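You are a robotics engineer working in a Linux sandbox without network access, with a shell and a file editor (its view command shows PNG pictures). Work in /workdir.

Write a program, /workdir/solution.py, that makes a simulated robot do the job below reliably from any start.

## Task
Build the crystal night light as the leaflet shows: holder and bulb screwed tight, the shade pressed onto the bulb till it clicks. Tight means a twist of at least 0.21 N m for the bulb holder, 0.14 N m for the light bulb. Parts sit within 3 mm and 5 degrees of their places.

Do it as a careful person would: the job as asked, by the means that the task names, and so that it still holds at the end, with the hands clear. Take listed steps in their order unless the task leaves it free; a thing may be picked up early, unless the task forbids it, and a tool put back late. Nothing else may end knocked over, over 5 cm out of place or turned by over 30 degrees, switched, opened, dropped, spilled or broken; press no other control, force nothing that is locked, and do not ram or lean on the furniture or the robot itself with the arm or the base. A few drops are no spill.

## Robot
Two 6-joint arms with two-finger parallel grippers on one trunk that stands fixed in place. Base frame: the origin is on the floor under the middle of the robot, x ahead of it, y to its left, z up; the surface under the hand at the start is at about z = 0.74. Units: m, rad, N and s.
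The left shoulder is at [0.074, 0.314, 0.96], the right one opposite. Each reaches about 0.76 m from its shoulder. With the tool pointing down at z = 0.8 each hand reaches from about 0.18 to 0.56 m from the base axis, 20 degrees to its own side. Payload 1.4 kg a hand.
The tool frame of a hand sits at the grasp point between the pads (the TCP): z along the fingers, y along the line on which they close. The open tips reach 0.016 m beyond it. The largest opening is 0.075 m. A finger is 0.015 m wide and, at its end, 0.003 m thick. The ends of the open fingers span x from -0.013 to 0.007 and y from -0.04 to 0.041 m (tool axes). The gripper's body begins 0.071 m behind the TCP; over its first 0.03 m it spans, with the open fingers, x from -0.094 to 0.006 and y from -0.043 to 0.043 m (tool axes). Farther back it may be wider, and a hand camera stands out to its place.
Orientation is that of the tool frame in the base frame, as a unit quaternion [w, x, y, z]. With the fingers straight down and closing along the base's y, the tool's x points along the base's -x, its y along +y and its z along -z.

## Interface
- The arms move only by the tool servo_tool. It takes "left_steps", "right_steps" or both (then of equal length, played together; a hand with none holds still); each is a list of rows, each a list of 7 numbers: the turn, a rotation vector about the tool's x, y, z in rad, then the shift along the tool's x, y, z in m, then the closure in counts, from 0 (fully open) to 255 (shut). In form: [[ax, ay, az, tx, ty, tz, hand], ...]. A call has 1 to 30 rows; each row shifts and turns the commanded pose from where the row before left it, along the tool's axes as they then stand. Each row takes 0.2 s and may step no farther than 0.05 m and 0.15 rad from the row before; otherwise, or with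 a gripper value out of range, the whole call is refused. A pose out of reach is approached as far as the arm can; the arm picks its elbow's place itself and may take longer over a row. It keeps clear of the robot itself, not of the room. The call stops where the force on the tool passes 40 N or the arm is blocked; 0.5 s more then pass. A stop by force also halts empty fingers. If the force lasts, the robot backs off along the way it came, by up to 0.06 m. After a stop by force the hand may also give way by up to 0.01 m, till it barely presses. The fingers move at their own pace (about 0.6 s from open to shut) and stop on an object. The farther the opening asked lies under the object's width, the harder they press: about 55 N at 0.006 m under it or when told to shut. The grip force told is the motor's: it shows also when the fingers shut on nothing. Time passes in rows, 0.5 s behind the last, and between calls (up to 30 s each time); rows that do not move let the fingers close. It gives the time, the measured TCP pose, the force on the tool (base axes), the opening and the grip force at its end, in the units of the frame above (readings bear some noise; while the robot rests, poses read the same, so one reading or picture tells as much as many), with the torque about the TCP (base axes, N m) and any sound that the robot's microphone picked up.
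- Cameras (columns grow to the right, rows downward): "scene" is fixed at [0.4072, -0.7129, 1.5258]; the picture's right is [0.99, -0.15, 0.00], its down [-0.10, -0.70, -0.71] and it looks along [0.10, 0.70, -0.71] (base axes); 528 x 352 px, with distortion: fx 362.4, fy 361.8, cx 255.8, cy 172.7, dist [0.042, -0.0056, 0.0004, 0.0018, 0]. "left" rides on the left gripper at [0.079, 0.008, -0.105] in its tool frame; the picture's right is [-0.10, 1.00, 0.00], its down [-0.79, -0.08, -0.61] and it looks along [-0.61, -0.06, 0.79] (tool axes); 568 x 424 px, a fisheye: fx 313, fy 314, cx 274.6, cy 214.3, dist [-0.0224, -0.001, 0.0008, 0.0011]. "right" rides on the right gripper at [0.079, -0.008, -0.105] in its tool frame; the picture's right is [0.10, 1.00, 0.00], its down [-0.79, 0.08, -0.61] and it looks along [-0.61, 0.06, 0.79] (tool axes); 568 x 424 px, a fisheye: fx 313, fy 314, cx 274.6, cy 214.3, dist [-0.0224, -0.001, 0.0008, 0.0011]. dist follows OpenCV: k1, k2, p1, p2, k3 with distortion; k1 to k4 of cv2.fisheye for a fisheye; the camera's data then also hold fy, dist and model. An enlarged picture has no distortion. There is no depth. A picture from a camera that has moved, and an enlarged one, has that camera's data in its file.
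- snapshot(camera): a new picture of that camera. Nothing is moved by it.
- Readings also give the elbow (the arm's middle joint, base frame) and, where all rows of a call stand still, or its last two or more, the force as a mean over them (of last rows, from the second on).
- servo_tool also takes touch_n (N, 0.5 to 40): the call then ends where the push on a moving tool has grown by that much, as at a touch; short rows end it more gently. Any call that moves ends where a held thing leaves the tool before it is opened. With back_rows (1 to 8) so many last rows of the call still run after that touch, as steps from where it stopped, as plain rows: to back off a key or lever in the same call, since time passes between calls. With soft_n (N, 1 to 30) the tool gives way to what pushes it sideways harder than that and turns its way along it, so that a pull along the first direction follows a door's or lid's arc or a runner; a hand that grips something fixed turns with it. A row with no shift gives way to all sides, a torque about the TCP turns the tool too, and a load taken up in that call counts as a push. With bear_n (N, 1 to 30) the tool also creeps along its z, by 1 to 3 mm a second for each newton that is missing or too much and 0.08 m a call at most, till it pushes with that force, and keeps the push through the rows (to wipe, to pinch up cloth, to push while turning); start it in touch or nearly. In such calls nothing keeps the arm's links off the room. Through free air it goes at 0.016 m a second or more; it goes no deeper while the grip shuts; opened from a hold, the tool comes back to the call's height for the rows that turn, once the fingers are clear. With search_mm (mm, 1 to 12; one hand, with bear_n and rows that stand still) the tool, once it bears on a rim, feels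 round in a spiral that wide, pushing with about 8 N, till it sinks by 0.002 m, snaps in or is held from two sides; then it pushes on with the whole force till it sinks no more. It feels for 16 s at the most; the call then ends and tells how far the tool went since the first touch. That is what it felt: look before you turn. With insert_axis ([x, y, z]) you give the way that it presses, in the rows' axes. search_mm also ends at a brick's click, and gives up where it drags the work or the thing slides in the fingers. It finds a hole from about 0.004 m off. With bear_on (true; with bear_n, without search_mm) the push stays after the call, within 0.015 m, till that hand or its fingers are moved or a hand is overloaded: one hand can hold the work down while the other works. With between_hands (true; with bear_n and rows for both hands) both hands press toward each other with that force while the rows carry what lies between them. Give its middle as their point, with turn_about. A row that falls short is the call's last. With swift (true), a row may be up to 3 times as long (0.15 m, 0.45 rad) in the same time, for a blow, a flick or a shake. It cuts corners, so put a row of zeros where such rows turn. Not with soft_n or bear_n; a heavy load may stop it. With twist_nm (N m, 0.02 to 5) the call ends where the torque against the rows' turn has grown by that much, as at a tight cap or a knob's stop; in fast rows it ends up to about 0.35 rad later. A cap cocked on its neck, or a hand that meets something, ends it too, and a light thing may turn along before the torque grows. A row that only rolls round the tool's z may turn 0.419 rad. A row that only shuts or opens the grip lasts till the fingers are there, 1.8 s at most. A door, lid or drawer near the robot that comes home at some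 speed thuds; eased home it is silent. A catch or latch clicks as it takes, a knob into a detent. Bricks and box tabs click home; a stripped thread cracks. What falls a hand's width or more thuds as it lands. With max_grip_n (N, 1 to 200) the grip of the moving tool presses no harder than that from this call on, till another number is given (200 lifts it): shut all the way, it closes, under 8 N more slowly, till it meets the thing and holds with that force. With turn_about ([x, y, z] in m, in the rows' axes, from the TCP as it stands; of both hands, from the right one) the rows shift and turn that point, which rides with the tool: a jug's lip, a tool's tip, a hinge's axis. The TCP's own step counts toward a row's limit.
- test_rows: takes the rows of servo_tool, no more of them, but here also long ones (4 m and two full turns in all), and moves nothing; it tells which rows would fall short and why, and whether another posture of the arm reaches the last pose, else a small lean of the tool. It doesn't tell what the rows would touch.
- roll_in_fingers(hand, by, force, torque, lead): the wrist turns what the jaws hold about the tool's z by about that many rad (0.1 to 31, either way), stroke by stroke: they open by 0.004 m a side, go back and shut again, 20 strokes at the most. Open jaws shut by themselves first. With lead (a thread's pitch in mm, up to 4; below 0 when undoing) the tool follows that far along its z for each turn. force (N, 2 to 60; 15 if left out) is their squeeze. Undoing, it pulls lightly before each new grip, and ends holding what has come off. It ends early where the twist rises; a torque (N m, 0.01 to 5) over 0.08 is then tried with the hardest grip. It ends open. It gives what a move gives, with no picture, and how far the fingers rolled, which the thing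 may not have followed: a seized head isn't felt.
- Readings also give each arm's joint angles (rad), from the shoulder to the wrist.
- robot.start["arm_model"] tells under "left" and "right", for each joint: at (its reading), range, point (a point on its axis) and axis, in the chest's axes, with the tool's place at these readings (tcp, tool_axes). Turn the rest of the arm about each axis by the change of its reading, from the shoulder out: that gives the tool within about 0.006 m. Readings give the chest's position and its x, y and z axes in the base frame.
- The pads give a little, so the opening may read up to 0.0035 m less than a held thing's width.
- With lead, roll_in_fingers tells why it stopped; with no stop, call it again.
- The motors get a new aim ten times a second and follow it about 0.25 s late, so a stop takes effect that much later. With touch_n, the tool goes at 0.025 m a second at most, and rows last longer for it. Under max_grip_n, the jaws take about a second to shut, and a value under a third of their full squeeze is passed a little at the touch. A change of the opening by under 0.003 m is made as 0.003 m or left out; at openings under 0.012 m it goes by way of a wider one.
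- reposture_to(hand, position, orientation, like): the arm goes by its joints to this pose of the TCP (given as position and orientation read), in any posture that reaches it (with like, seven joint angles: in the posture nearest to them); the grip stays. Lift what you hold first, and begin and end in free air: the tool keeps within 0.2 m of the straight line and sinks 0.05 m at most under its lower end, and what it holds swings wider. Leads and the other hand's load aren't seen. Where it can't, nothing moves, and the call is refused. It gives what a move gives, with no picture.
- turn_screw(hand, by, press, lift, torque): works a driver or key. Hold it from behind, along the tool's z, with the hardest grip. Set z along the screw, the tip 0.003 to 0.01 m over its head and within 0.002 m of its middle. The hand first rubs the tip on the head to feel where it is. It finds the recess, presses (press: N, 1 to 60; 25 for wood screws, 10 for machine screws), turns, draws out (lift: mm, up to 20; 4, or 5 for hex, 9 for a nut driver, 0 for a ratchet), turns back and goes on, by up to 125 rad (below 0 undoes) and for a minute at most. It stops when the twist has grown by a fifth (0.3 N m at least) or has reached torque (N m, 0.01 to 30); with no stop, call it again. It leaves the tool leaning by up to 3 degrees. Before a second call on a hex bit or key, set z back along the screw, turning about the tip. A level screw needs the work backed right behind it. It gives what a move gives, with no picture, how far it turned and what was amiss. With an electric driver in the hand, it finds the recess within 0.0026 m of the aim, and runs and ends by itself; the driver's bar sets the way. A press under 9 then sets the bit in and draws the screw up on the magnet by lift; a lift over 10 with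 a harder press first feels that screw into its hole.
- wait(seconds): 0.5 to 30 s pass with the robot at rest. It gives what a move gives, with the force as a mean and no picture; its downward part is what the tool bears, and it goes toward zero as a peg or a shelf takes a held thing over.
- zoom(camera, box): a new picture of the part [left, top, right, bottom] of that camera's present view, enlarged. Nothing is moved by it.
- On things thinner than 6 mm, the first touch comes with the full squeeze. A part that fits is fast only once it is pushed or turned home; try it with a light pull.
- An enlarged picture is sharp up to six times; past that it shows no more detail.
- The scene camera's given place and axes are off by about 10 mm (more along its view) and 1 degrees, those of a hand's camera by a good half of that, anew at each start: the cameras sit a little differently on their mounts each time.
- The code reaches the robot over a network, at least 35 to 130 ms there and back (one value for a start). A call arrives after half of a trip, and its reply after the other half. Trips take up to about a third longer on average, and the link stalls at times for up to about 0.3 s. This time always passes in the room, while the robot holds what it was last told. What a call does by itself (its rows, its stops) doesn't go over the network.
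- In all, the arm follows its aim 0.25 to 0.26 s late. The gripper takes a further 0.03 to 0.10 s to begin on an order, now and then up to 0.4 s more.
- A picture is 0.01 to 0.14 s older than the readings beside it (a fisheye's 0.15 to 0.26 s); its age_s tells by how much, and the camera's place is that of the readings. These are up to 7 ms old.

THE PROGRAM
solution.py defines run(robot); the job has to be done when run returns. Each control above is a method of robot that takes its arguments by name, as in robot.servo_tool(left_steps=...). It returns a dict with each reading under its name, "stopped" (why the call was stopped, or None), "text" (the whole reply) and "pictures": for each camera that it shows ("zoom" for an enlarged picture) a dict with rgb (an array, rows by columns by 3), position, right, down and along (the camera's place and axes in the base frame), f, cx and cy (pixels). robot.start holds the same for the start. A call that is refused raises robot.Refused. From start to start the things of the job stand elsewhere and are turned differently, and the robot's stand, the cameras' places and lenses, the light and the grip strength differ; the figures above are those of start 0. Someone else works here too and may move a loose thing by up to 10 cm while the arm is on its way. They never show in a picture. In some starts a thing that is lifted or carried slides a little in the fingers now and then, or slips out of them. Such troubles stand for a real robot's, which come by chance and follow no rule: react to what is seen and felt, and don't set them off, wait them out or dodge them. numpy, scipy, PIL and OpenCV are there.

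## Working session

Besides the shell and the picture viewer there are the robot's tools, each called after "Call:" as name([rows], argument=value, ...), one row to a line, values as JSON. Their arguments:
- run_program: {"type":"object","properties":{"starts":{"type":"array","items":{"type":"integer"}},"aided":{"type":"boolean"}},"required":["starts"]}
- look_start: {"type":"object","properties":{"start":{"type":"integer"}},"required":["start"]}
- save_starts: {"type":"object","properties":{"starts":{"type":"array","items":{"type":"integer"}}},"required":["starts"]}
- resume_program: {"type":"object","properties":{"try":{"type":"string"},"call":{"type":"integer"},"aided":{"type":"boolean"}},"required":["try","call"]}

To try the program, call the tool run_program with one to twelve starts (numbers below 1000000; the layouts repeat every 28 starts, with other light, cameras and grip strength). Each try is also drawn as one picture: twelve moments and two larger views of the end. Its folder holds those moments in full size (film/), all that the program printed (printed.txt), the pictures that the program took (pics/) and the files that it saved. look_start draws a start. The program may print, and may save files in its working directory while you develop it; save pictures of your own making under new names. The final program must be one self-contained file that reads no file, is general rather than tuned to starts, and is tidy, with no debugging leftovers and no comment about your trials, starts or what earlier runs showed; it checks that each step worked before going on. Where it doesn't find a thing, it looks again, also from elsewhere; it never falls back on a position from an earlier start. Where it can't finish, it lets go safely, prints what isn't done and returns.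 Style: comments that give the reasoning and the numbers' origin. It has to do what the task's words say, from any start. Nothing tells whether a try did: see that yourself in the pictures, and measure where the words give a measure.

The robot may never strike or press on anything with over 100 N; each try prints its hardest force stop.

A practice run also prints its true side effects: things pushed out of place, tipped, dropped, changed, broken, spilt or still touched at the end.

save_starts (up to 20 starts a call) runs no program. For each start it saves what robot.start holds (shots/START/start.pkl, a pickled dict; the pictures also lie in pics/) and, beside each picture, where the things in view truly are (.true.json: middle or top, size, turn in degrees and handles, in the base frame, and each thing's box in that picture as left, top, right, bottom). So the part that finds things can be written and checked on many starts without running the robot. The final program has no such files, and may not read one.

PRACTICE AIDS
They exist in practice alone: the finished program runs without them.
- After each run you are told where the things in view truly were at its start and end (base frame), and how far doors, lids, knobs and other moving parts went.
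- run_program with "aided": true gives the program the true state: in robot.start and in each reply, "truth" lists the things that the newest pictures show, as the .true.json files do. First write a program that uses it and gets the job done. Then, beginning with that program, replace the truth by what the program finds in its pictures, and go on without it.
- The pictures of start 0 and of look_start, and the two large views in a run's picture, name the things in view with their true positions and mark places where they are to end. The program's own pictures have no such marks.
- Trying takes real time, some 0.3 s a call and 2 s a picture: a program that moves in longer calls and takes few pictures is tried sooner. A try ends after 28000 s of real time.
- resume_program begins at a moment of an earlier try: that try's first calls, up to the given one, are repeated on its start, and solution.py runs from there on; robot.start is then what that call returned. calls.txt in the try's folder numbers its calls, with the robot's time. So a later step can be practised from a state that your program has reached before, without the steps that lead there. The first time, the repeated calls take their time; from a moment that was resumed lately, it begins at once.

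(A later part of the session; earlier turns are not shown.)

Call:
run_program(starts=[432,433,434,435,436,437,438,439,440,441,442,443])

```text
start 432: the program ran to its end; ended at 1073 s after 749 calls; force stops 0; side effects: none; picture: runs/062_start432/film.png
truly, at the start (base frame, m): night light foot middle [0.576, -0.055, 0.838], turned 19.0 degrees; bronze collar middle [0.321, 0.304, 0.752], turned 84.0 degrees; large crystal ball middle [0.429, 0.247, 0.769], turned -98.0 degrees; brass bead middle [0.576, 0.176, 0.754], turned 83.0 degrees; small crystal ball middle [0.344, 0.473, 0.756], turned -74.0 degrees; drip dish middle [0.595, 0.242, 0.756], turned -168.0 degrees; candle sleeve middle [0.412, 0.377, 0.767], turned 3.0 degrees; bulb holder middle [0.359, -0.321, 0.763], turned 91.0 degrees; light bulb middle [0.32, -0.241, 0.764], turned -1.0 degrees; small lampshade middle [0.482, -0.326, 0.795], turned -159.0 degrees; lampshade board middle [0.451, -0.311, 0.751], turned -82.0 degrees; crystal ball board middle [0.457, 0.281, 0.749], turned -93.0 degrees; folded blue t-shirt middle [0.465, -0.71, 0.771], turned -89.0 degrees; folded blue t-shirt middle [0.475, -0.705, 0.75], turned -91.0 degrees
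truly, at the end (base frame, m): night light foot middle [0.398, -0.06, 0.838], turned 16.0 degrees; large crystal ball middle [0.398, -0.06, 0.797], turned -140.0 degrees; candle sleeve middle [0.398, -0.06, 0.904], turned -60.0 degrees; bulb holder middle [0.398, -0.06, 0.942], turned -161.0 degrees; light bulb middle [0.398, -0.06, 0.98], turned 138.0 degrees; small lampshade middle [0.398, -0.06, 1.006], turned -164.0 degrees; lampshade board middle [0.451, -0.311, 0.751], turned -82.0 degrees; crystal ball board middle [0.458, 0.284, 0.749], turned -93.0 degrees; folded blue t-shirt middle [0.465, -0.71, 0.771], turned -89.0 degrees; folded blue t-shirt middle [0.475, -0.705, 0.75], turned -91.0 degrees

start 433: the program ran to its end; ended at 1131 s after 728 calls; force stops 0; side effects: none; picture: runs/062_start433/film.png
truly, at the start (base frame, m): night light foot middle [0.453, 0.129, 0.838], turned 5.0 degrees; bronze collar middle [0.302, 0.461, 0.754], turned -56.0 degrees; large crystal ball middle [0.454, 0.389, 0.769], turned -50.0 degrees; brass bead middle [0.536, 0.308, 0.754], turned -95.0 degrees; small crystal ball middle [0.376, 0.29, 0.764], turned 48.0 degrees; drip dish middle [0.523, 0.49, 0.759], turned 13.0 degrees; candle sleeve middle [0.404, 0.495, 0.767], turned 79.0 degrees; bulb holder middle [0.283, -0.166, 0.763], turned 19.0 degrees; light bulb middle [0.266, -0.089, 0.764], turned -28.0 degrees; small lampshade middle [0.407, -0.034, 0.794], turned 159.0 degrees; lampshade board middle [0.374, -0.165, 0.751], turned -86.0 degrees; crystal ball board middle [0.416, 0.409, 0.749], turned -81.0 degrees
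truly, at the end (base frame, m): night light foot middle [0.296, 0.056, 0.838], turned -1.0 degrees; bronze collar middle [0.296, 0.056, 0.77], turned -136.0 degrees; large crystal ball middle [0.295, 0.056, 0.797], turned -151.0 degrees; brass bead middle [0.295, 0.056, 0.824], turned -151.0 degrees; small crystal ball middle [0.295, 0.056, 0.846], turned -1.0 degrees; drip dish middle [0.296, 0.057, 0.874], turned -58.0 degrees; candle sleeve middle [0.296, 0.057, 0.904], turned -4.0 degrees; bulb holder middle [0.296, 0.056, 0.942], turned -171.0 degrees; light bulb middle [0.296, 0.056, 0.98], turned 152.0 degrees; small lampshade middle [0.296, 0.056, 1.006], turned 85.0 degrees; crystal ball board middle [0.416, 0.409, 0.749], turned -81.0 degrees; folded blue t-shirt middle [0.415, -0.61, 0.771], turned -89.0 degrees; folded blue t-shirt middle [0.425, -0.606, 0.75], turned -91.0 degrees; lampshade board middle [0.374, -0.165, 0.751], turned -86.0 degrees

start 434: the program ran to its end; ended at 996 s after 653 calls; force stops 0; side effects: none; picture: runs/062_start434/film.png
truly, at the start (base frame, m): night light foot middle [0.508, -0.002, 0.838], turned -106.0 degrees; bronze collar middle [0.281, 0.356, 0.751], turned -6.0 degrees; large crystal ball middle [0.468, 0.169, 0.769], turned -55.0 degrees; brass bead middle [0.388, 0.186, 0.754], turned -4.0 degrees; small crystal ball middle [0.538, 0.325, 0.764], turned 21.0 degrees; drip dish middle [0.442, 0.362, 0.759], turned -137.0 degrees; candle sleeve middle [0.318, 0.132, 0.767], turned 172.0 degrees; bulb holder middle [0.323, -0.374, 0.763], turned 48.0 degrees; light bulb middle [0.363, -0.205, 0.764], turned 160.0 degrees; small lampshade middle [0.515, -0.212, 0.795],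 turned -12.0 degrees; crystal ball board middle [0.428, 0.249, 0.749], turned -81.0 degrees; lampshade board middle [0.401, -0.266, 0.751], turned -85.0 degrees; folded blue t-shirt middle [0.415, -0.76, 0.771], turned -89.0 degrees; folded blue t-shirt middle [0.425, -0.756, 0.75], turned -91.0 degrees
truly, at the end (base frame, m): night light foot middle [0.4, -0.056, 0.838], turned -106.0 degrees; bronze collar middle [0.401, -0.056, 0.77], turned -154.0 degrees; large crystal ball middle [0.4, -0.055, 0.797], turned -94.0 degrees; brass bead middle [0.4, -0.056, 0.824], turned -36.0 degrees; small crystal ball middle [0.401, -0.056, 0.846], turned -27.0 degrees; drip dish middle [0.401, -0.056, 0.874], turned 167.0 degrees; candle sleeve middle [0.401, -0.056, 0.904], turned 174.0 degrees; bulb holder middle [0.4, -0.056, 0.942], turned -159.0 degrees; light bulb middle [0.4, -0.056, 0.98], turned 160.0 degrees; small lampshade middle [0.4, -0.056, 1.006], turned -47.0 degrees; lampshade board middle [0.401, -0.266, 0.751], turned -85.0 degrees; crystal ball board middle [0.428, 0.249, 0.749], turned -81.0 degrees; folded blue t-shirt middle [0.415, -0.76, 0.771], turned -89.0 degrees; folded blue t-shirt middle [0.425, -0.756, 0.75], turned -91.0 degrees

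start 435: the program ran to its end; ended at 1103 s after 741 calls; force stops 0; side effects: none; picture: runs/062_start435/film.png
truly, at the start (base frame, m): night light foot middle [0.56, -0.061, 0.838], turned 53.0 degrees; bronze collar middle [0.468, 0.182, 0.754], turned -134.0 degrees; large crystal ball middle [0.554, 0.227, 0.769], turned -175.0 degrees; brass bead middle [0.48, 0.329, 0.75], turned -32.0 degrees; small crystal ball middle [0.538, 0.132, 0.764], turned -84.0 degrees; drip dish middle [0.404, 0.259, 0.759], turned 0.0 degrees; candle sleeve middle [0.397, 0.361, 0.759], turned 0.0 degrees; bulb holder middle [0.511, -0.228, 0.763], turned -75.0 degrees; light bulb middle [0.402, -0.22, 0.756], turned 47.0 degrees; small lampshade middle [0.491, -0.368, 0.795], turned -121.0 degrees; lampshade board middle [0.476, -0.356, 0.751], turned -76.0 degrees; folded blue t-shirt middle [0.465, -0.76, 0.771], turned -89.0 degrees; crystal ball board middle [0.445, 0.197, 0.749], turned -84.0 degrees; folded blue t-shirt middle [0.475, -0.756, 0.75], turned -91.0 degrees
truly, at the end (base frame, m): night light foot middle [0.389, -0.062, 0.838], turned 46.0 degrees; bronze collar middle [0.389, -0.062, 0.77], turned 175.0 degrees; large crystal ball middle [0.388, -0.062, 0.797], turned 126.0 degrees; drip dish middle [0.389, -0.063, 0.874], turned -60.0 degrees; candle sleeve middle [0.389, -0.062, 0.904], turned -63.0 degrees; bulb holder middle [0.389, -0.062, 0.942], turned 172.0 degrees; light bulb middle [0.389, -0.062, 0.98], turned 87.0 degrees; small lampshade middle [0.389, -0.062, 1.006], turned -38.0 degrees; lampshade board middle [0.476, -0.356, 0.751], turned -76.0 degrees; crystal ball board middle [0.444, 0.197,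 0.749], turned -84.0 degrees; folded blue t-shirt middle [0.465, -0.76, 0.771], turned -89.0 degrees; folded blue t-shirt middle [0.475, -0.756, 0.75], turned -91.0 degrees

start 436: the program ran to its end; ended at 1181 s after 831 calls; force stops 0; side effects: none; picture: runs/062_start436/film.png
truly, at the start (base frame, m): night light foot middle [0.427, 0.009, 0.838], turned 61.0 degrees; bronze collar middle [0.321, 0.252, 0.754], turned -124.0 degrees; large crystal ball middle [0.482, 0.272, 0.769], turned 61.0 degrees; brass bead middle [0.495, 0.424, 0.751], turned 56.0 degrees; small crystal ball middle [0.426, 0.159, 0.756], turned 108.0 degrees; drip dish middle [0.215, 0.414, 0.752], turned 3.0 degrees; candle sleeve middle [0.327, 0.438, 0.751], turned -176.0 degrees; bulb holder middle [0.247, -0.28, 0.763], turned -6.0 degrees; light bulb middle [0.232, -0.078, 0.756], turned -68.0 degrees; small lampshade middle [0.438, -0.291, 0.795], turned 123.0 degrees; crystal ball board middle [0.379, 0.29, 0.749], turned -83.0 degrees; lampshade board middle [0.366, -0.28, 0.751], turned -101.0 degrees; night light leaflet middle [0.668, -0.082, 0.873], turned -84.0 degrees
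truly, at the end (base frame, m): night light foot middle [0.366, -0.026, 0.838], turned 49.0 degrees; bronze collar middle [0.366, -0.027, 0.77], turned -134.0 degrees; large crystal ball middle [0.365, -0.026, 0.797], turned 20.0 degrees; candle sleeve middle [0.366, -0.027, 0.904], turned 146.0 degrees; bulb holder middle [0.366, -0.026, 0.942], turned -141.0 degrees; small lampshade middle [0.366, -0.026, 1.006], turned 156.0 degrees; crystal ball board middle [0.379, 0.291, 0.749], turned -83.0 degrees; lampshade board middle [0.366, -0.28, 0.751], turned -101.0 degrees; folded blue t-shirt middle [0.365, -0.71, 0.771], turned -89.0 degrees; folded blue t-shirt middle [0.375, -0.705, 0.75], turned -91.0 degrees

start 437: the program ran to its end; ended at 1147 s after 794 calls; force stops 0; side effects: none; picture: runs/062_start437/film.png
truly, at the start (base frame, m): night light foot middle [0.522, -0.067, 0.838], turned -17.0 degrees; bronze collar middle [0.416, 0.308, 0.754], turned 64.0 degrees; large crystal ball middle [0.338, 0.29, 0.769], turned -30.0 degrees; brass bead middle [0.312, 0.204, 0.751], turned -144.0 degrees; small crystal ball middle [0.674, 0.178, 0.758], turned -101.0 degrees; drip dish middle [0.4, 0.207, 0.759], turned -77.0 degrees; candle sleeve middle [0.346, 0.105, 0.767], turned -95.0 degrees; bulb holder middle [0.308, -0.265, 0.763], turned 8.0 degrees; light bulb middle [0.401, -0.465, 0.764], turned -112.0 degrees; small lampshade middle [0.543, -0.249, 0.792], turned 168.0 degrees; crystal ball board middle [0.449, 0.218, 0.749], turned -77.0 degrees; lampshade board middle [0.436, -0.373, 0.751], turned -84.0 degrees
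truly, at the end (base frame, m): night light foot middle [0.396, -0.057, 0.838], turned -14.0 degrees; bronze collar middle [0.397, -0.057, 0.77], turned 15.0 degrees; large crystal ball middle [0.396, -0.057, 0.797], turned -83.0 degrees; brass bead middle [0.396, -0.056, 0.824], turned -158.0 degrees; small crystal ball middle [0.396, -0.056, 0.846], turned -98.0 degrees; drip dish middle [0.397, -0.057, 0.874], turned -117.0 degrees; candle sleeve middle [0.397, -0.057, 0.904], turned -108.0 degrees; bulb holder middle [0.396, -0.057, 0.942], turned -172.0 degrees; light bulb middle [0.396, -0.057, 0.98], turned 162.0 degrees; small lampshade middle [0.396, -0.057, 1.006], turned 152.0 degrees; lampshade board middle [0.436, -0.373, 0.751], turned -84.0 degrees; crystal ball board middle [0.447, 0.219, 0.749], turned -78.0 degrees

start 438: the program ran to its end; ended at 975 s after 637 calls; force stops 0; side effects: none; picture: runs/062_start438/film.png
truly, at the start (base frame, m): night light foot middle [0.305, -0.028, 0.838], turned -168.0 degrees; bronze collar middle [0.263, 0.353, 0.754], turned -73.0 degrees; large crystal ball middle [0.555, 0.294, 0.761], turned 37.0 degrees; brass bead middle [0.373, 0.223, 0.754], turned 32.0 degrees; small crystal ball middle [0.407, 0.329, 0.764], turned -160.0 degrees; drip dish middle [0.26, 0.243, 0.759], turned -164.0 degrees; candle sleeve middle [0.345, 0.324, 0.767], turned -73.0 degrees; bulb holder middle [0.392, -0.39, 0.763], turned 60.0 degrees; light bulb middle [0.335, -0.485, 0.756], turned -93.0 degrees; small lampshade middle [0.392, -0.238, 0.795], turned 46.0 degrees; lampshade board middle [0.36, -0.294, 0.751], turned -66.0 degrees; crystal ball board middle [0.35, 0.23, 0.749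], turned -96.0 degrees; folded blue t-shirt middle [0.365, -0.76, 0.771], turned -89.0 degrees; folded blue t-shirt middle [0.375, -0.756, 0.75], turned -91.0 degrees
truly, at the end (base frame, m): candle sleeve middle [0.307, -0.018, 0.904], turned -126.0 degrees; bulb holder middle [0.307, -0.018, 0.942], turned -142.0 degrees; light bulb middle [0.307, -0.018, 0.98], turned -48.0 degrees; small lampshade middle [0.307, -0.018, 1.006], turned 34.0 degrees; lampshade board middle [0.36, -0.294, 0.751], turned -66.0 degrees; crystal ball board middle [0.35, 0.23, 0.749], turned -96.0 degrees; folded blue t-shirt middle [0.365, -0.76, 0.771], turned -89.0 degrees; folded blue t-shirt middle [0.375, -0.756, 0.75], turned -91.0 degrees

start 439: the program ran to its end; ended at 1089 s after 720 calls; force stops 0; side effects: none; picture: runs/062_start439/film.png
truly, at the start (base frame, m): night light foot middle [0.42, 0.024, 0.838], turned 45.0 degrees; bronze collar middle [0.533, 0.413, 0.751], turned -98.0 degrees; large crystal ball middle [0.284, 0.37, 0.769], turned 177.0 degrees; brass bead middle [0.428, 0.474, 0.746], turned -15.0 degrees; small crystal ball middle [0.501, 0.273, 0.764], turned 1.0 degrees; drip dish middle [0.385, 0.339, 0.759], turned -121.0 degrees; candle sleeve middle [0.413, 0.226, 0.767], turned 69.0 degrees; bulb holder middle [0.449, -0.145, 0.763], turned -100.0 degrees; light bulb middle [0.289, -0.176, 0.764], turned -59.0 degrees; small lampshade middle [0.434, -0.317, 0.795], turned -70.0 degrees; crystal ball board middle [0.405, 0.309, 0.749], turned -83.0 degrees; lampshade board middle [0.389, -0.208, 0.751], turned -96.0 degrees
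truly, at the end (base frame, m): night light foot middle [0.351, -0.011, 0.838], turned 28.0 degrees; bronze collar middle [0.352, -0.011, 0.77], turned -169.0 degrees; large crystal ball middle [0.351, -0.011, 0.797], turned 161.0 degrees; brass bead middle [0.351, -0.012, 0.824], turned -109.0 degrees; small crystal ball middle [0.351, -0.012, 0.846], turned -60.0 degrees; drip dish middle [0.352, -0.011, 0.874], turned 174.0 degrees; candle sleeve middle [0.351, -0.011, 0.904], turned 19.0 degrees; bulb holder middle [0.351, -0.011, 0.942], turned -158.0 degrees; small lampshade middle [0.351, -0.011, 1.006], turned -71.0 degrees; crystal ball board middle [0.405, 0.309, 0.749], turned -83.0 degrees; folded blue t-shirt middle [0.415, -0.66, 0.771], turned -89.0 degrees; folded blue t-shirt middle [0.425, -0.655, 0.75], turned -91.0 degrees; lampshade board middle [0.389, -0.208, 0.751], turned -96.0 degrees

start 440: the program ran to its end; ended at 998 s after 693 calls; force stops 0; side effects: none; picture: runs/062_start440/film.png
truly, at the start (base frame, m): night light foot middle [0.63, 0.0, 0.838], turned -114.0 degrees; bronze collar middle [0.446, 0.378, 0.753], turned -157.0 degrees; large crystal ball middle [0.526, 0.369, 0.769], turned 14.0 degrees; brass bead middle [0.567, 0.123, 0.751], turned -160.0 degrees; small crystal ball middle [0.458, 0.173, 0.764], turned -45.0 degrees; drip dish middle [0.37, 0.253, 0.755], turned 15.0 degrees; candle sleeve middle [0.536, 0.221, 0.767], turned 42.0 degrees; bulb holder middle [0.387, -0.237, 0.763], turned 49.0 degrees; light bulb middle [0.582, -0.297, 0.764], turned -55.0 degrees; small lampshade middle [0.394, -0.437, 0.793], turned -8.0 degrees; lampshade board middle [0.505, -0.333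, 0.751], turned -97.0 degrees; crystal ball board middle [0.515, 0.252, 0.749], turned -93.0 degrees
truly, at the end (base frame, m): night light foot middle [0.399, -0.056, 0.838], turned -116.0 degrees; bronze collar middle [0.399, -0.057, 0.77], turned 84.0 degrees; large crystal ball middle [0.399, -0.057, 0.797], turned -46.0 degrees; brass bead middle [0.4, -0.056, 0.824], turned -125.0 degrees; small crystal ball middle [0.4, -0.056, 0.846], turned -67.0 degrees; drip dish middle [0.399, -0.057, 0.874], turned -115.0 degrees; candle sleeve middle [0.399, -0.057, 0.904], turned -2.0 degrees; bulb holder middle [0.399, -0.056, 0.942], turned -175.0 degrees; light bulb middle [0.399, -0.056, 0.98], turned 158.0 degrees; small lampshade middle [0.399, -0.056, 1.006], turned 101.0 degrees; lampshade board middle [0.505, -0.333, 0.751], turned -97.0 degrees; crystal ball board middle [0.515, 0.252, 0.749], turned -93.0 degrees; folded blue t-shirt middle [0.515, -0.759, 0.771], turned -89.0 degrees

start 441: the program ran to its end; ended at 1112 s after 792 calls; force stops 0; side effects: none; picture: runs/062_start441/film.png
truly, at the start (base frame, m): night light foot middle [0.453, -0.082, 0.838], turned 48.0 degrees; bronze collar middle [0.435, 0.141, 0.754], turned 24.0 degrees; large crystal ball middle [0.675, 0.303, 0.761], turned 70.0 degrees; brass bead middle [0.259, 0.375, 0.746], turned -48.0 degrees; small crystal ball middle [0.546, 0.182, 0.757], turned -179.0 degrees; drip dish middle [0.266, 0.221, 0.758], turned -131.0 degrees; candle sleeve middle [0.418, 0.296, 0.767], turned 140.0 degrees; bulb holder middle [0.364, -0.282, 0.763], turned -7.0 degrees; light bulb middle [0.273, -0.218, 0.764], turned -177.0 degrees; small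 lampshade middle [0.477, -0.307, 0.795], turned -1.0 degrees; lampshade board middle [0.37, -0.31, 0.751], turned -93.0 degrees; crystal ball board middle [0.4, 0.24, 0.749], turned -90.0 degrees
truly, at the end (base frame, m): night light foot middle [0.392, -0.048, 0.838], turned 56.0 degrees; bronze collar middle [0.391, -0.048, 0.77], turned -2.0 degrees; large crystal ball middle [0.391, -0.048, 0.797], turned -3.0 degrees; brass bead middle [0.391, -0.049, 0.824], turned -44.0 degrees; small crystal ball middle [0.392, -0.049, 0.846], turned 148.0 degrees; drip dish middle [0.392, -0.049, 0.874], turned 64.0 degrees; candle sleeve middle [0.392, -0.049, 0.904], turned 86.0 degrees; bulb holder middle [0.392, -0.048, 0.942], turned 4.0 degrees; light bulb middle [0.392, -0.048, 0.98], turned 163.0 degrees; small lampshade middle [0.392, -0.048, 1.006], turned 81.0 degrees; lampshade board middle [0.37, -0.31, 0.751], turned -93.0 degrees; crystal ball board middle [0.399, 0.24, 0.749], turned -90.0 degrees; folded blue t-shirt middle [0.415, -0.76, 0.771], turned -89.0 degrees; folded blue t-shirt middle [0.425, -0.755, 0.75], turned -91.0 degrees

start 442: the program ran to its end; ended at 1206 s after 800 calls; force stops 0; side effects: none; picture: runs/062_start442/film.png
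truly, at the start (base frame, m): night light foot middle [0.415, -0.006, 0.838], turned 122.0 degrees; bronze collar middle [0.476, 0.468, 0.752], turned -121.0 degrees; large crystal ball middle [0.309, 0.244, 0.769], turned 5.0 degrees; brass bead middle [0.401, 0.225, 0.751], turned -33.0 degrees; small crystal ball middle [0.318, 0.362, 0.764], turned 90.0 degrees; drip dish middle [0.218, 0.266, 0.759], turned 176.0 degrees; candle sleeve middle [0.391, 0.436, 0.767], turned -173.0 degrees; bulb holder middle [0.223, -0.346, 0.759], turned 155.0 degrees; light bulb middle [0.214, -0.307, 0.758], turned 63.0 degrees; small lampshade middle [0.441, -0.321, 0.795], turned -79.0 degrees; lampshade board middle [0.37, -0.239, 0.751], turned -91.0 degrees; crystal ball board middle [0.342, 0.351, 0.749], turned -90.0 degrees; folded blue t-shirt middle [0.365, -0.66, 0.771], turned -89.0 degrees; folded blue t-shirt middle [0.375, -0.655, 0.75], turned -91.0 degrees; night light leaflet middle [0.661, 0.142, 0.873], turned -71.0 degrees
truly, at the end (base frame, m): night light foot middle [0.382, -0.03, 0.838], turned 125.0 degrees; bronze collar middle [0.383, -0.03, 0.77], turned 161.0 degrees; large crystal ball middle [0.383, -0.03, 0.797], turned -92.0 degrees; drip dish middle [0.383, -0.03, 0.874], turned 139.0 degrees; candle sleeve middle [0.383, -0.03, 0.904], turned 97.0 degrees; bulb holder middle [0.382, -0.03, 0.942], turned -128.0 degrees; light bulb middle [0.383, -0.03, 0.98], turned 14.0 degrees; small lampshade middle [0.383, -0.03, 1.006], turned -88.0 degrees; crystal ball board middle [0.342, 0.351, 0.749], turned -90.0 degrees; folded blue t-shirt middle [0.365, -0.66, 0.771], turned -89.0 degrees; folded blue t-shirt middle [0.375, -0.655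, 0.75], turned -91.0 degrees; lampshade board middle [0.37, -0.238, 0.751], turned -91.0 degrees

start 443: the program ran to its end; ended at 1133 s after 788 calls; force stops 0; side effects: none; picture: runs/062_start443/film.png
truly, at the start (base frame, m): night light foot middle [0.431, 0.065, 0.838], turned 23.0 degrees; bronze collar middle [0.455, 0.376, 0.753], turned 156.0 degrees; large crystal ball middle [0.156, 0.522, 0.763], turned 149.0 degrees; brass bead middle [0.387, 0.209, 0.754], turned -59.0 degrees; small crystal ball middle [0.463, 0.256, 0.764], turned -135.0 degrees; drip dish middle [0.206, 0.292, 0.759], turned 86.0 degrees; candle sleeve middle [0.425, 0.426, 0.767], turned 103.0 degrees; bulb holder middle [0.446, -0.102, 0.763], turned -67.0 degrees; light bulb middle [0.356, -0.316, 0.761], turned 177.0 degrees; small lampshade middle [0.299, -0.131, 0.795], turned 169.0 degrees; lampshade board middle [0.346, -0.194, 0.751], turned -83.0 degrees; crystal ball board middle [0.331, 0.313, 0.749], turned -79.0 degrees
truly, at the end (base frame, m): night light foot middle [0.336, 0.022, 0.838], turned 20.0 degrees; bronze collar middle [0.336, 0.022, 0.77], turned 65.0 degrees; large crystal ball middle [0.336, 0.021, 0.797], turned -66.0 degrees; drip dish middle [0.337, 0.021, 0.874], turned -14.0 degrees; candle sleeve middle [0.337, 0.022, 0.904], turned 53.0 degrees; bulb holder middle [0.336, 0.022, 0.942], turned -160.0 degrees; light bulb middle [0.336, 0.022, 0.98], turned 172.0 degrees; small lampshade middle [0.336, 0.022, 1.006], turned 94.0 degrees; crystal ball board middle [0.331, 0.313, 0.749], turned -79.0 degrees; folded blue t-shirt middle [0.365, -0.66, 0.771], turned -89.0 degrees; folded blue t-shirt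 middle [0.375, -0.655, 0.75], turned -91.0 degrees; lampshade board middle [0.346, -0.194, 0.751], turned -83.0 degrees
```

```bash
cd /workdir; wc -c runs/062_*/printed.txt | tail -1; python3 - <<'E'
import cv2,numpy as np,glob
ims=[]
for d in sorted(glob.glob('runs/062_*')):
    f=sorted(glob.glob(d+'/film/*.png'))[-1];im=cv2.imread(f);im=cv2.resize(im,(528,330),interpolation=cv2.INTER_AREA);cv2.putText(im,d[-8:],(4,16),0,.6,(0,255,255),2);ims.append(im)
cv2.imwrite('v/a.png',np.vstack([np.hstack(ims[i:i+3]) for i in range(0,12,3)]))
E
```

```text
0 total
```

View /workdir/v/a.png

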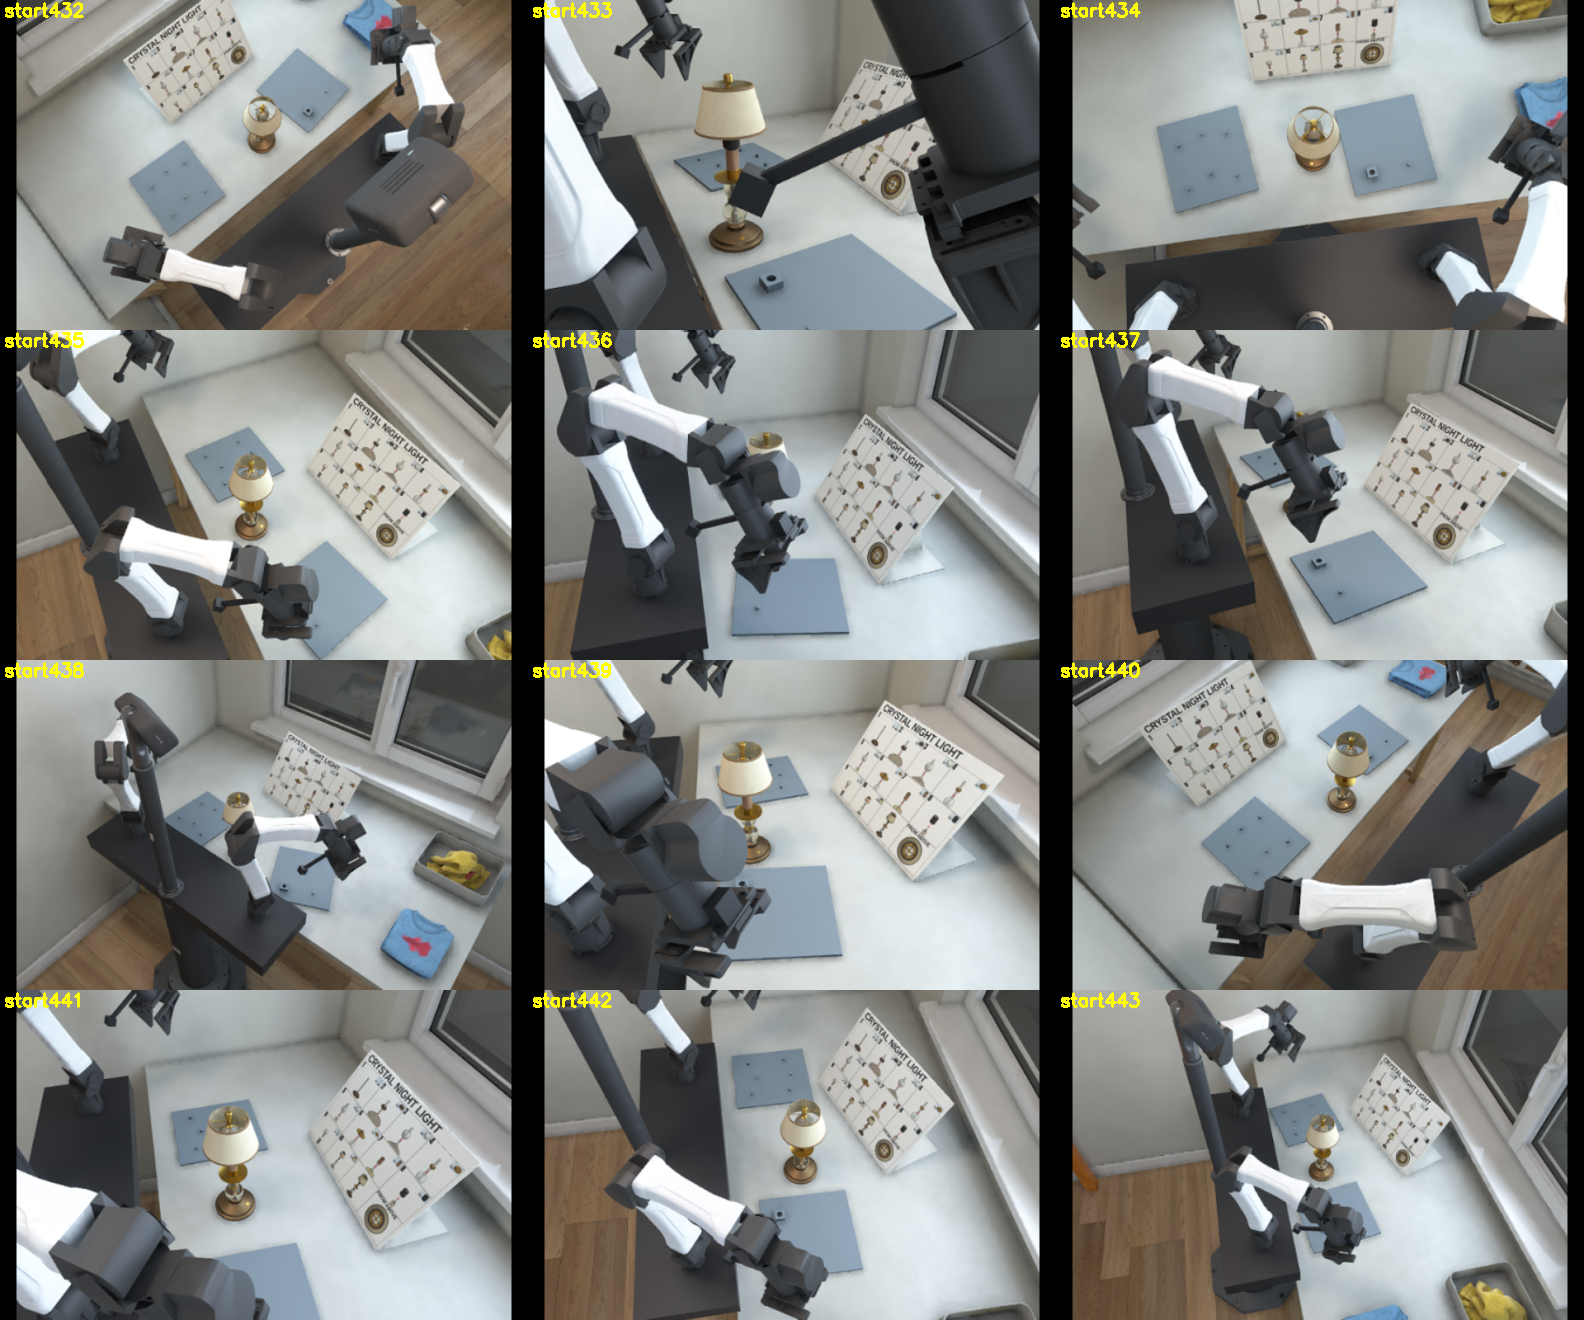

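```bash
cd /workdir; cmp solution.py final.py && cmp solution.py old/final_ctx17a.py && echo same; wc -l solution.py; python3 -m py_compile solution.py && echo compiles; grep -nE "open\(|pickle|truth|imwrite|np\.load|np\.save" solution.py | head; ls; ls -d */062* 062* 2>/dev/null
```

```text
same
2733 solution.py
compiles
1516:    def in_the_open(self, point, eye, things):
1550:                if norm(place - view.eye) < 0.55 and self.in_the_open(place + 0.015 * UP, view.eye, taken):
1581:                if rough.score > 0.5 and rough.shown > 0.5 and self.in_the_open(rough.centre + 0.003 * UP, view.eye, others):
__pycache__
an1.py
an2.py
an3.py
an4.py
an5.py
an6.py
b.png
dev.py
ed.py
fin.py
final.py
kin.py
kin0.py
mk.sh
mont.py
old
p1.py
p2.py
p3.py
p4.py
p5.py
p6.py
p7.py
pics
reach.py
runs
sheet2.py
shots
solution.py
src
start0
t1.py
t10.py
t100.py
t11.py
t12.py
t13.py
t14.py
t15.py
t16.py
t17.py
t18.py
t19.py
t2.py
t20.py
t21.py
t22.py
t23.py
t24.py
t25.py
t26.py
t27.py
t28.py
t29.py
t3.py
t30.py
t31.py
t32.py
t33.py
t4.py
t40.py
t41.py
t42.py
t43.py
t44.py
t45.py
t46.py
t47.py
t48.py
t49.py
t5.py
t50.py
t51.py
t52.py
t53.py
t54.py
t55.py
t56.py
t57.py
t58.py
t59.py
t6.py
t60.py
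t61.py
t62.py
t63.py
t64.py
t65.py
t66.py
t67.py
t68.py
t69.py
t7.py
t70.py
t71.py
t72.py
t73.py
t74.py
t75.py
t76.py
t8.py
t80.py
t81.py
t82.py
t83.py
t84.py
t85.py
t86.py
t87.py
t88.py
t89.py
t9.py
t90.py
t91.py
t92.py
t93.py
t94.py
t95.py
t96.py
t97.py
t98.py
t99.py
tl.py
v
w1.py
w2.py
runs/062_start432
runs/062_start433
runs/062_start434
runs/062_start435
runs/062_start436
runs/062_start437
runs/062_start438
runs/062_start439
runs/062_start440
runs/062_start441
runs/062_start442
runs/062_start443
```

```bash
cd /workdir; cat sheet2.py | head -40; for d in $(find . -maxdepth 3 -type d -name '062_start*' | sort); do echo $d $(wc -l < $d/calls.txt) $(tail -1 $d/calls.txt | cut -c1-100) printed=$(wc -c < $d/printed.txt); done
```

```text
# sheet of a tidy run's own pictures: sheet2.py RUN t0 t1 [size] [cols] [every]
import sys,glob,cv2,numpy as np,os
run,t0,t1=sys.argv[1],float(sys.argv[2]),float(sys.argv[3]);S=int(sys.argv[4]) if len(sys.argv)>4 else 160;cols=int(sys.argv[5]) if len(sys.argv)>5 else 10;ev=int(sys.argv[6]) if len(sys.argv)>6 else 1
C=[(int(l.split()[0]),float(l.split()[1])) for l in open('runs/%s/calls.txt'%run) if l[0].isdigit() and l.split()[3] in('zoom','snapshot')]
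fs=[f for f in sorted(glob.glob('runs/%s/pics/*.png'%run),key=lambda f:int(os.path.basename(f).split('_')[0])) if int(os.path.basename(f).split('_')[0])>0]
print(len(C),len(fs))
ims=[]
for f,(n,t) in zip(fs,C):
    if t0<=t<=t1:
        im=cv2.resize(cv2.imread(f),(S,S),interpolation=cv2.INTER_AREA);cv2.putText(im,'%s c%d %.0fs'%(os.path.basename(f).split('_')[0],n,t),(2,12),0,.42,(0,255,255),1,cv2.LINE_AA);ims.append(im)
ims=ims[::ev];print(len(ims))
while len(ims)%cols: ims.append(0*ims[0])
cv2.imwrite('v/a.png',np.vstack([np.hstack(ims[i:i+cols]) for i in range(0,len(ims),cols)]))
./runs/062_start432 749 749 1072.5 s servo_tool printed=0
./runs/062_start433 728 728 1131.2 s servo_tool printed=0
./runs/062_start434 653 653 995.9 s servo_tool printed=0
./runs/062_start435 741 741 1103.5 s servo_tool printed=0
./runs/062_start436 831 831 1180.8 s servo_tool printed=0
./runs/062_start437 794 794 1147.2 s servo_tool printed=0
./runs/062_start438 637 637 974.7 s servo_tool printed=0
./runs/062_start439 720 720 1089.1 s servo_tool printed=0
./runs/062_start440 693 693 997.9 s servo_tool printed=0
./runs/062_start441 792 792 1112.1 s servo_tool printed=0
./runs/062_start442 800 800 1205.4 s servo_tool printed=0
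./runs/062_start443 788 788 1132.9 s servo_tool printed=0
```

```bash
cd /workdir; head -8 runs/062_start436/calls.txt; ls runs/062_start436; for d in runs/062_start*; do echo $d; cat $d/calls.txt | cut -d' ' -f4- | sed 's/^ *//' | sort | uniq -c | sort -rn | head -12 | tr '\n' ';'; echo; done
```

```text
1 0.1 s test_rows
2 2.5 s servo_tool
3 3.2 s servo_tool
4 3.3 s zoom
5 3.5 s zoom
6 5.0 s servo_tool
7 5.1 s snapshot
8 5.5 s zoom
calls.txt
film
film.png
pics
printed.txt
solution.py
runs/062_start432
    457 servo_tool;    175 zoom;     92 test_rows;     25 snapshot;
runs/062_start433
    440 servo_tool;    174 zoom;     90 test_rows;     24 snapshot;
runs/062_start434
    388 servo_tool;    161 zoom;     81 test_rows;     23 snapshot;
runs/062_start435
    465 servo_tool;    163 zoom;     89 test_rows;     24 snapshot;
runs/062_start436
    494 servo_tool;    197 zoom;    108 test_rows;     32 snapshot;
runs/062_start437
    487 servo_tool;    183 zoom;     98 test_rows;     26 snapshot;
runs/062_start438
    375 servo_tool;    159 zoom;     80 test_rows;     23 snapshot;
runs/062_start439
    432 servo_tool;    172 zoom;     90 test_rows;     26 snapshot;
runs/062_start440
    414 servo_tool;    168 zoom;     87 test_rows;     24 snapshot;
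runs/062_start441
    469 servo_tool;    193 zoom;    103 test_rows;     27 snapshot;
runs/062_start442
    477 servo_tool;    194 zoom;    101 test_rows;     28 snapshot;
runs/062_start443
    451 servo_tool;    198 zoom;    111 test_rows;     28 snapshot;
```

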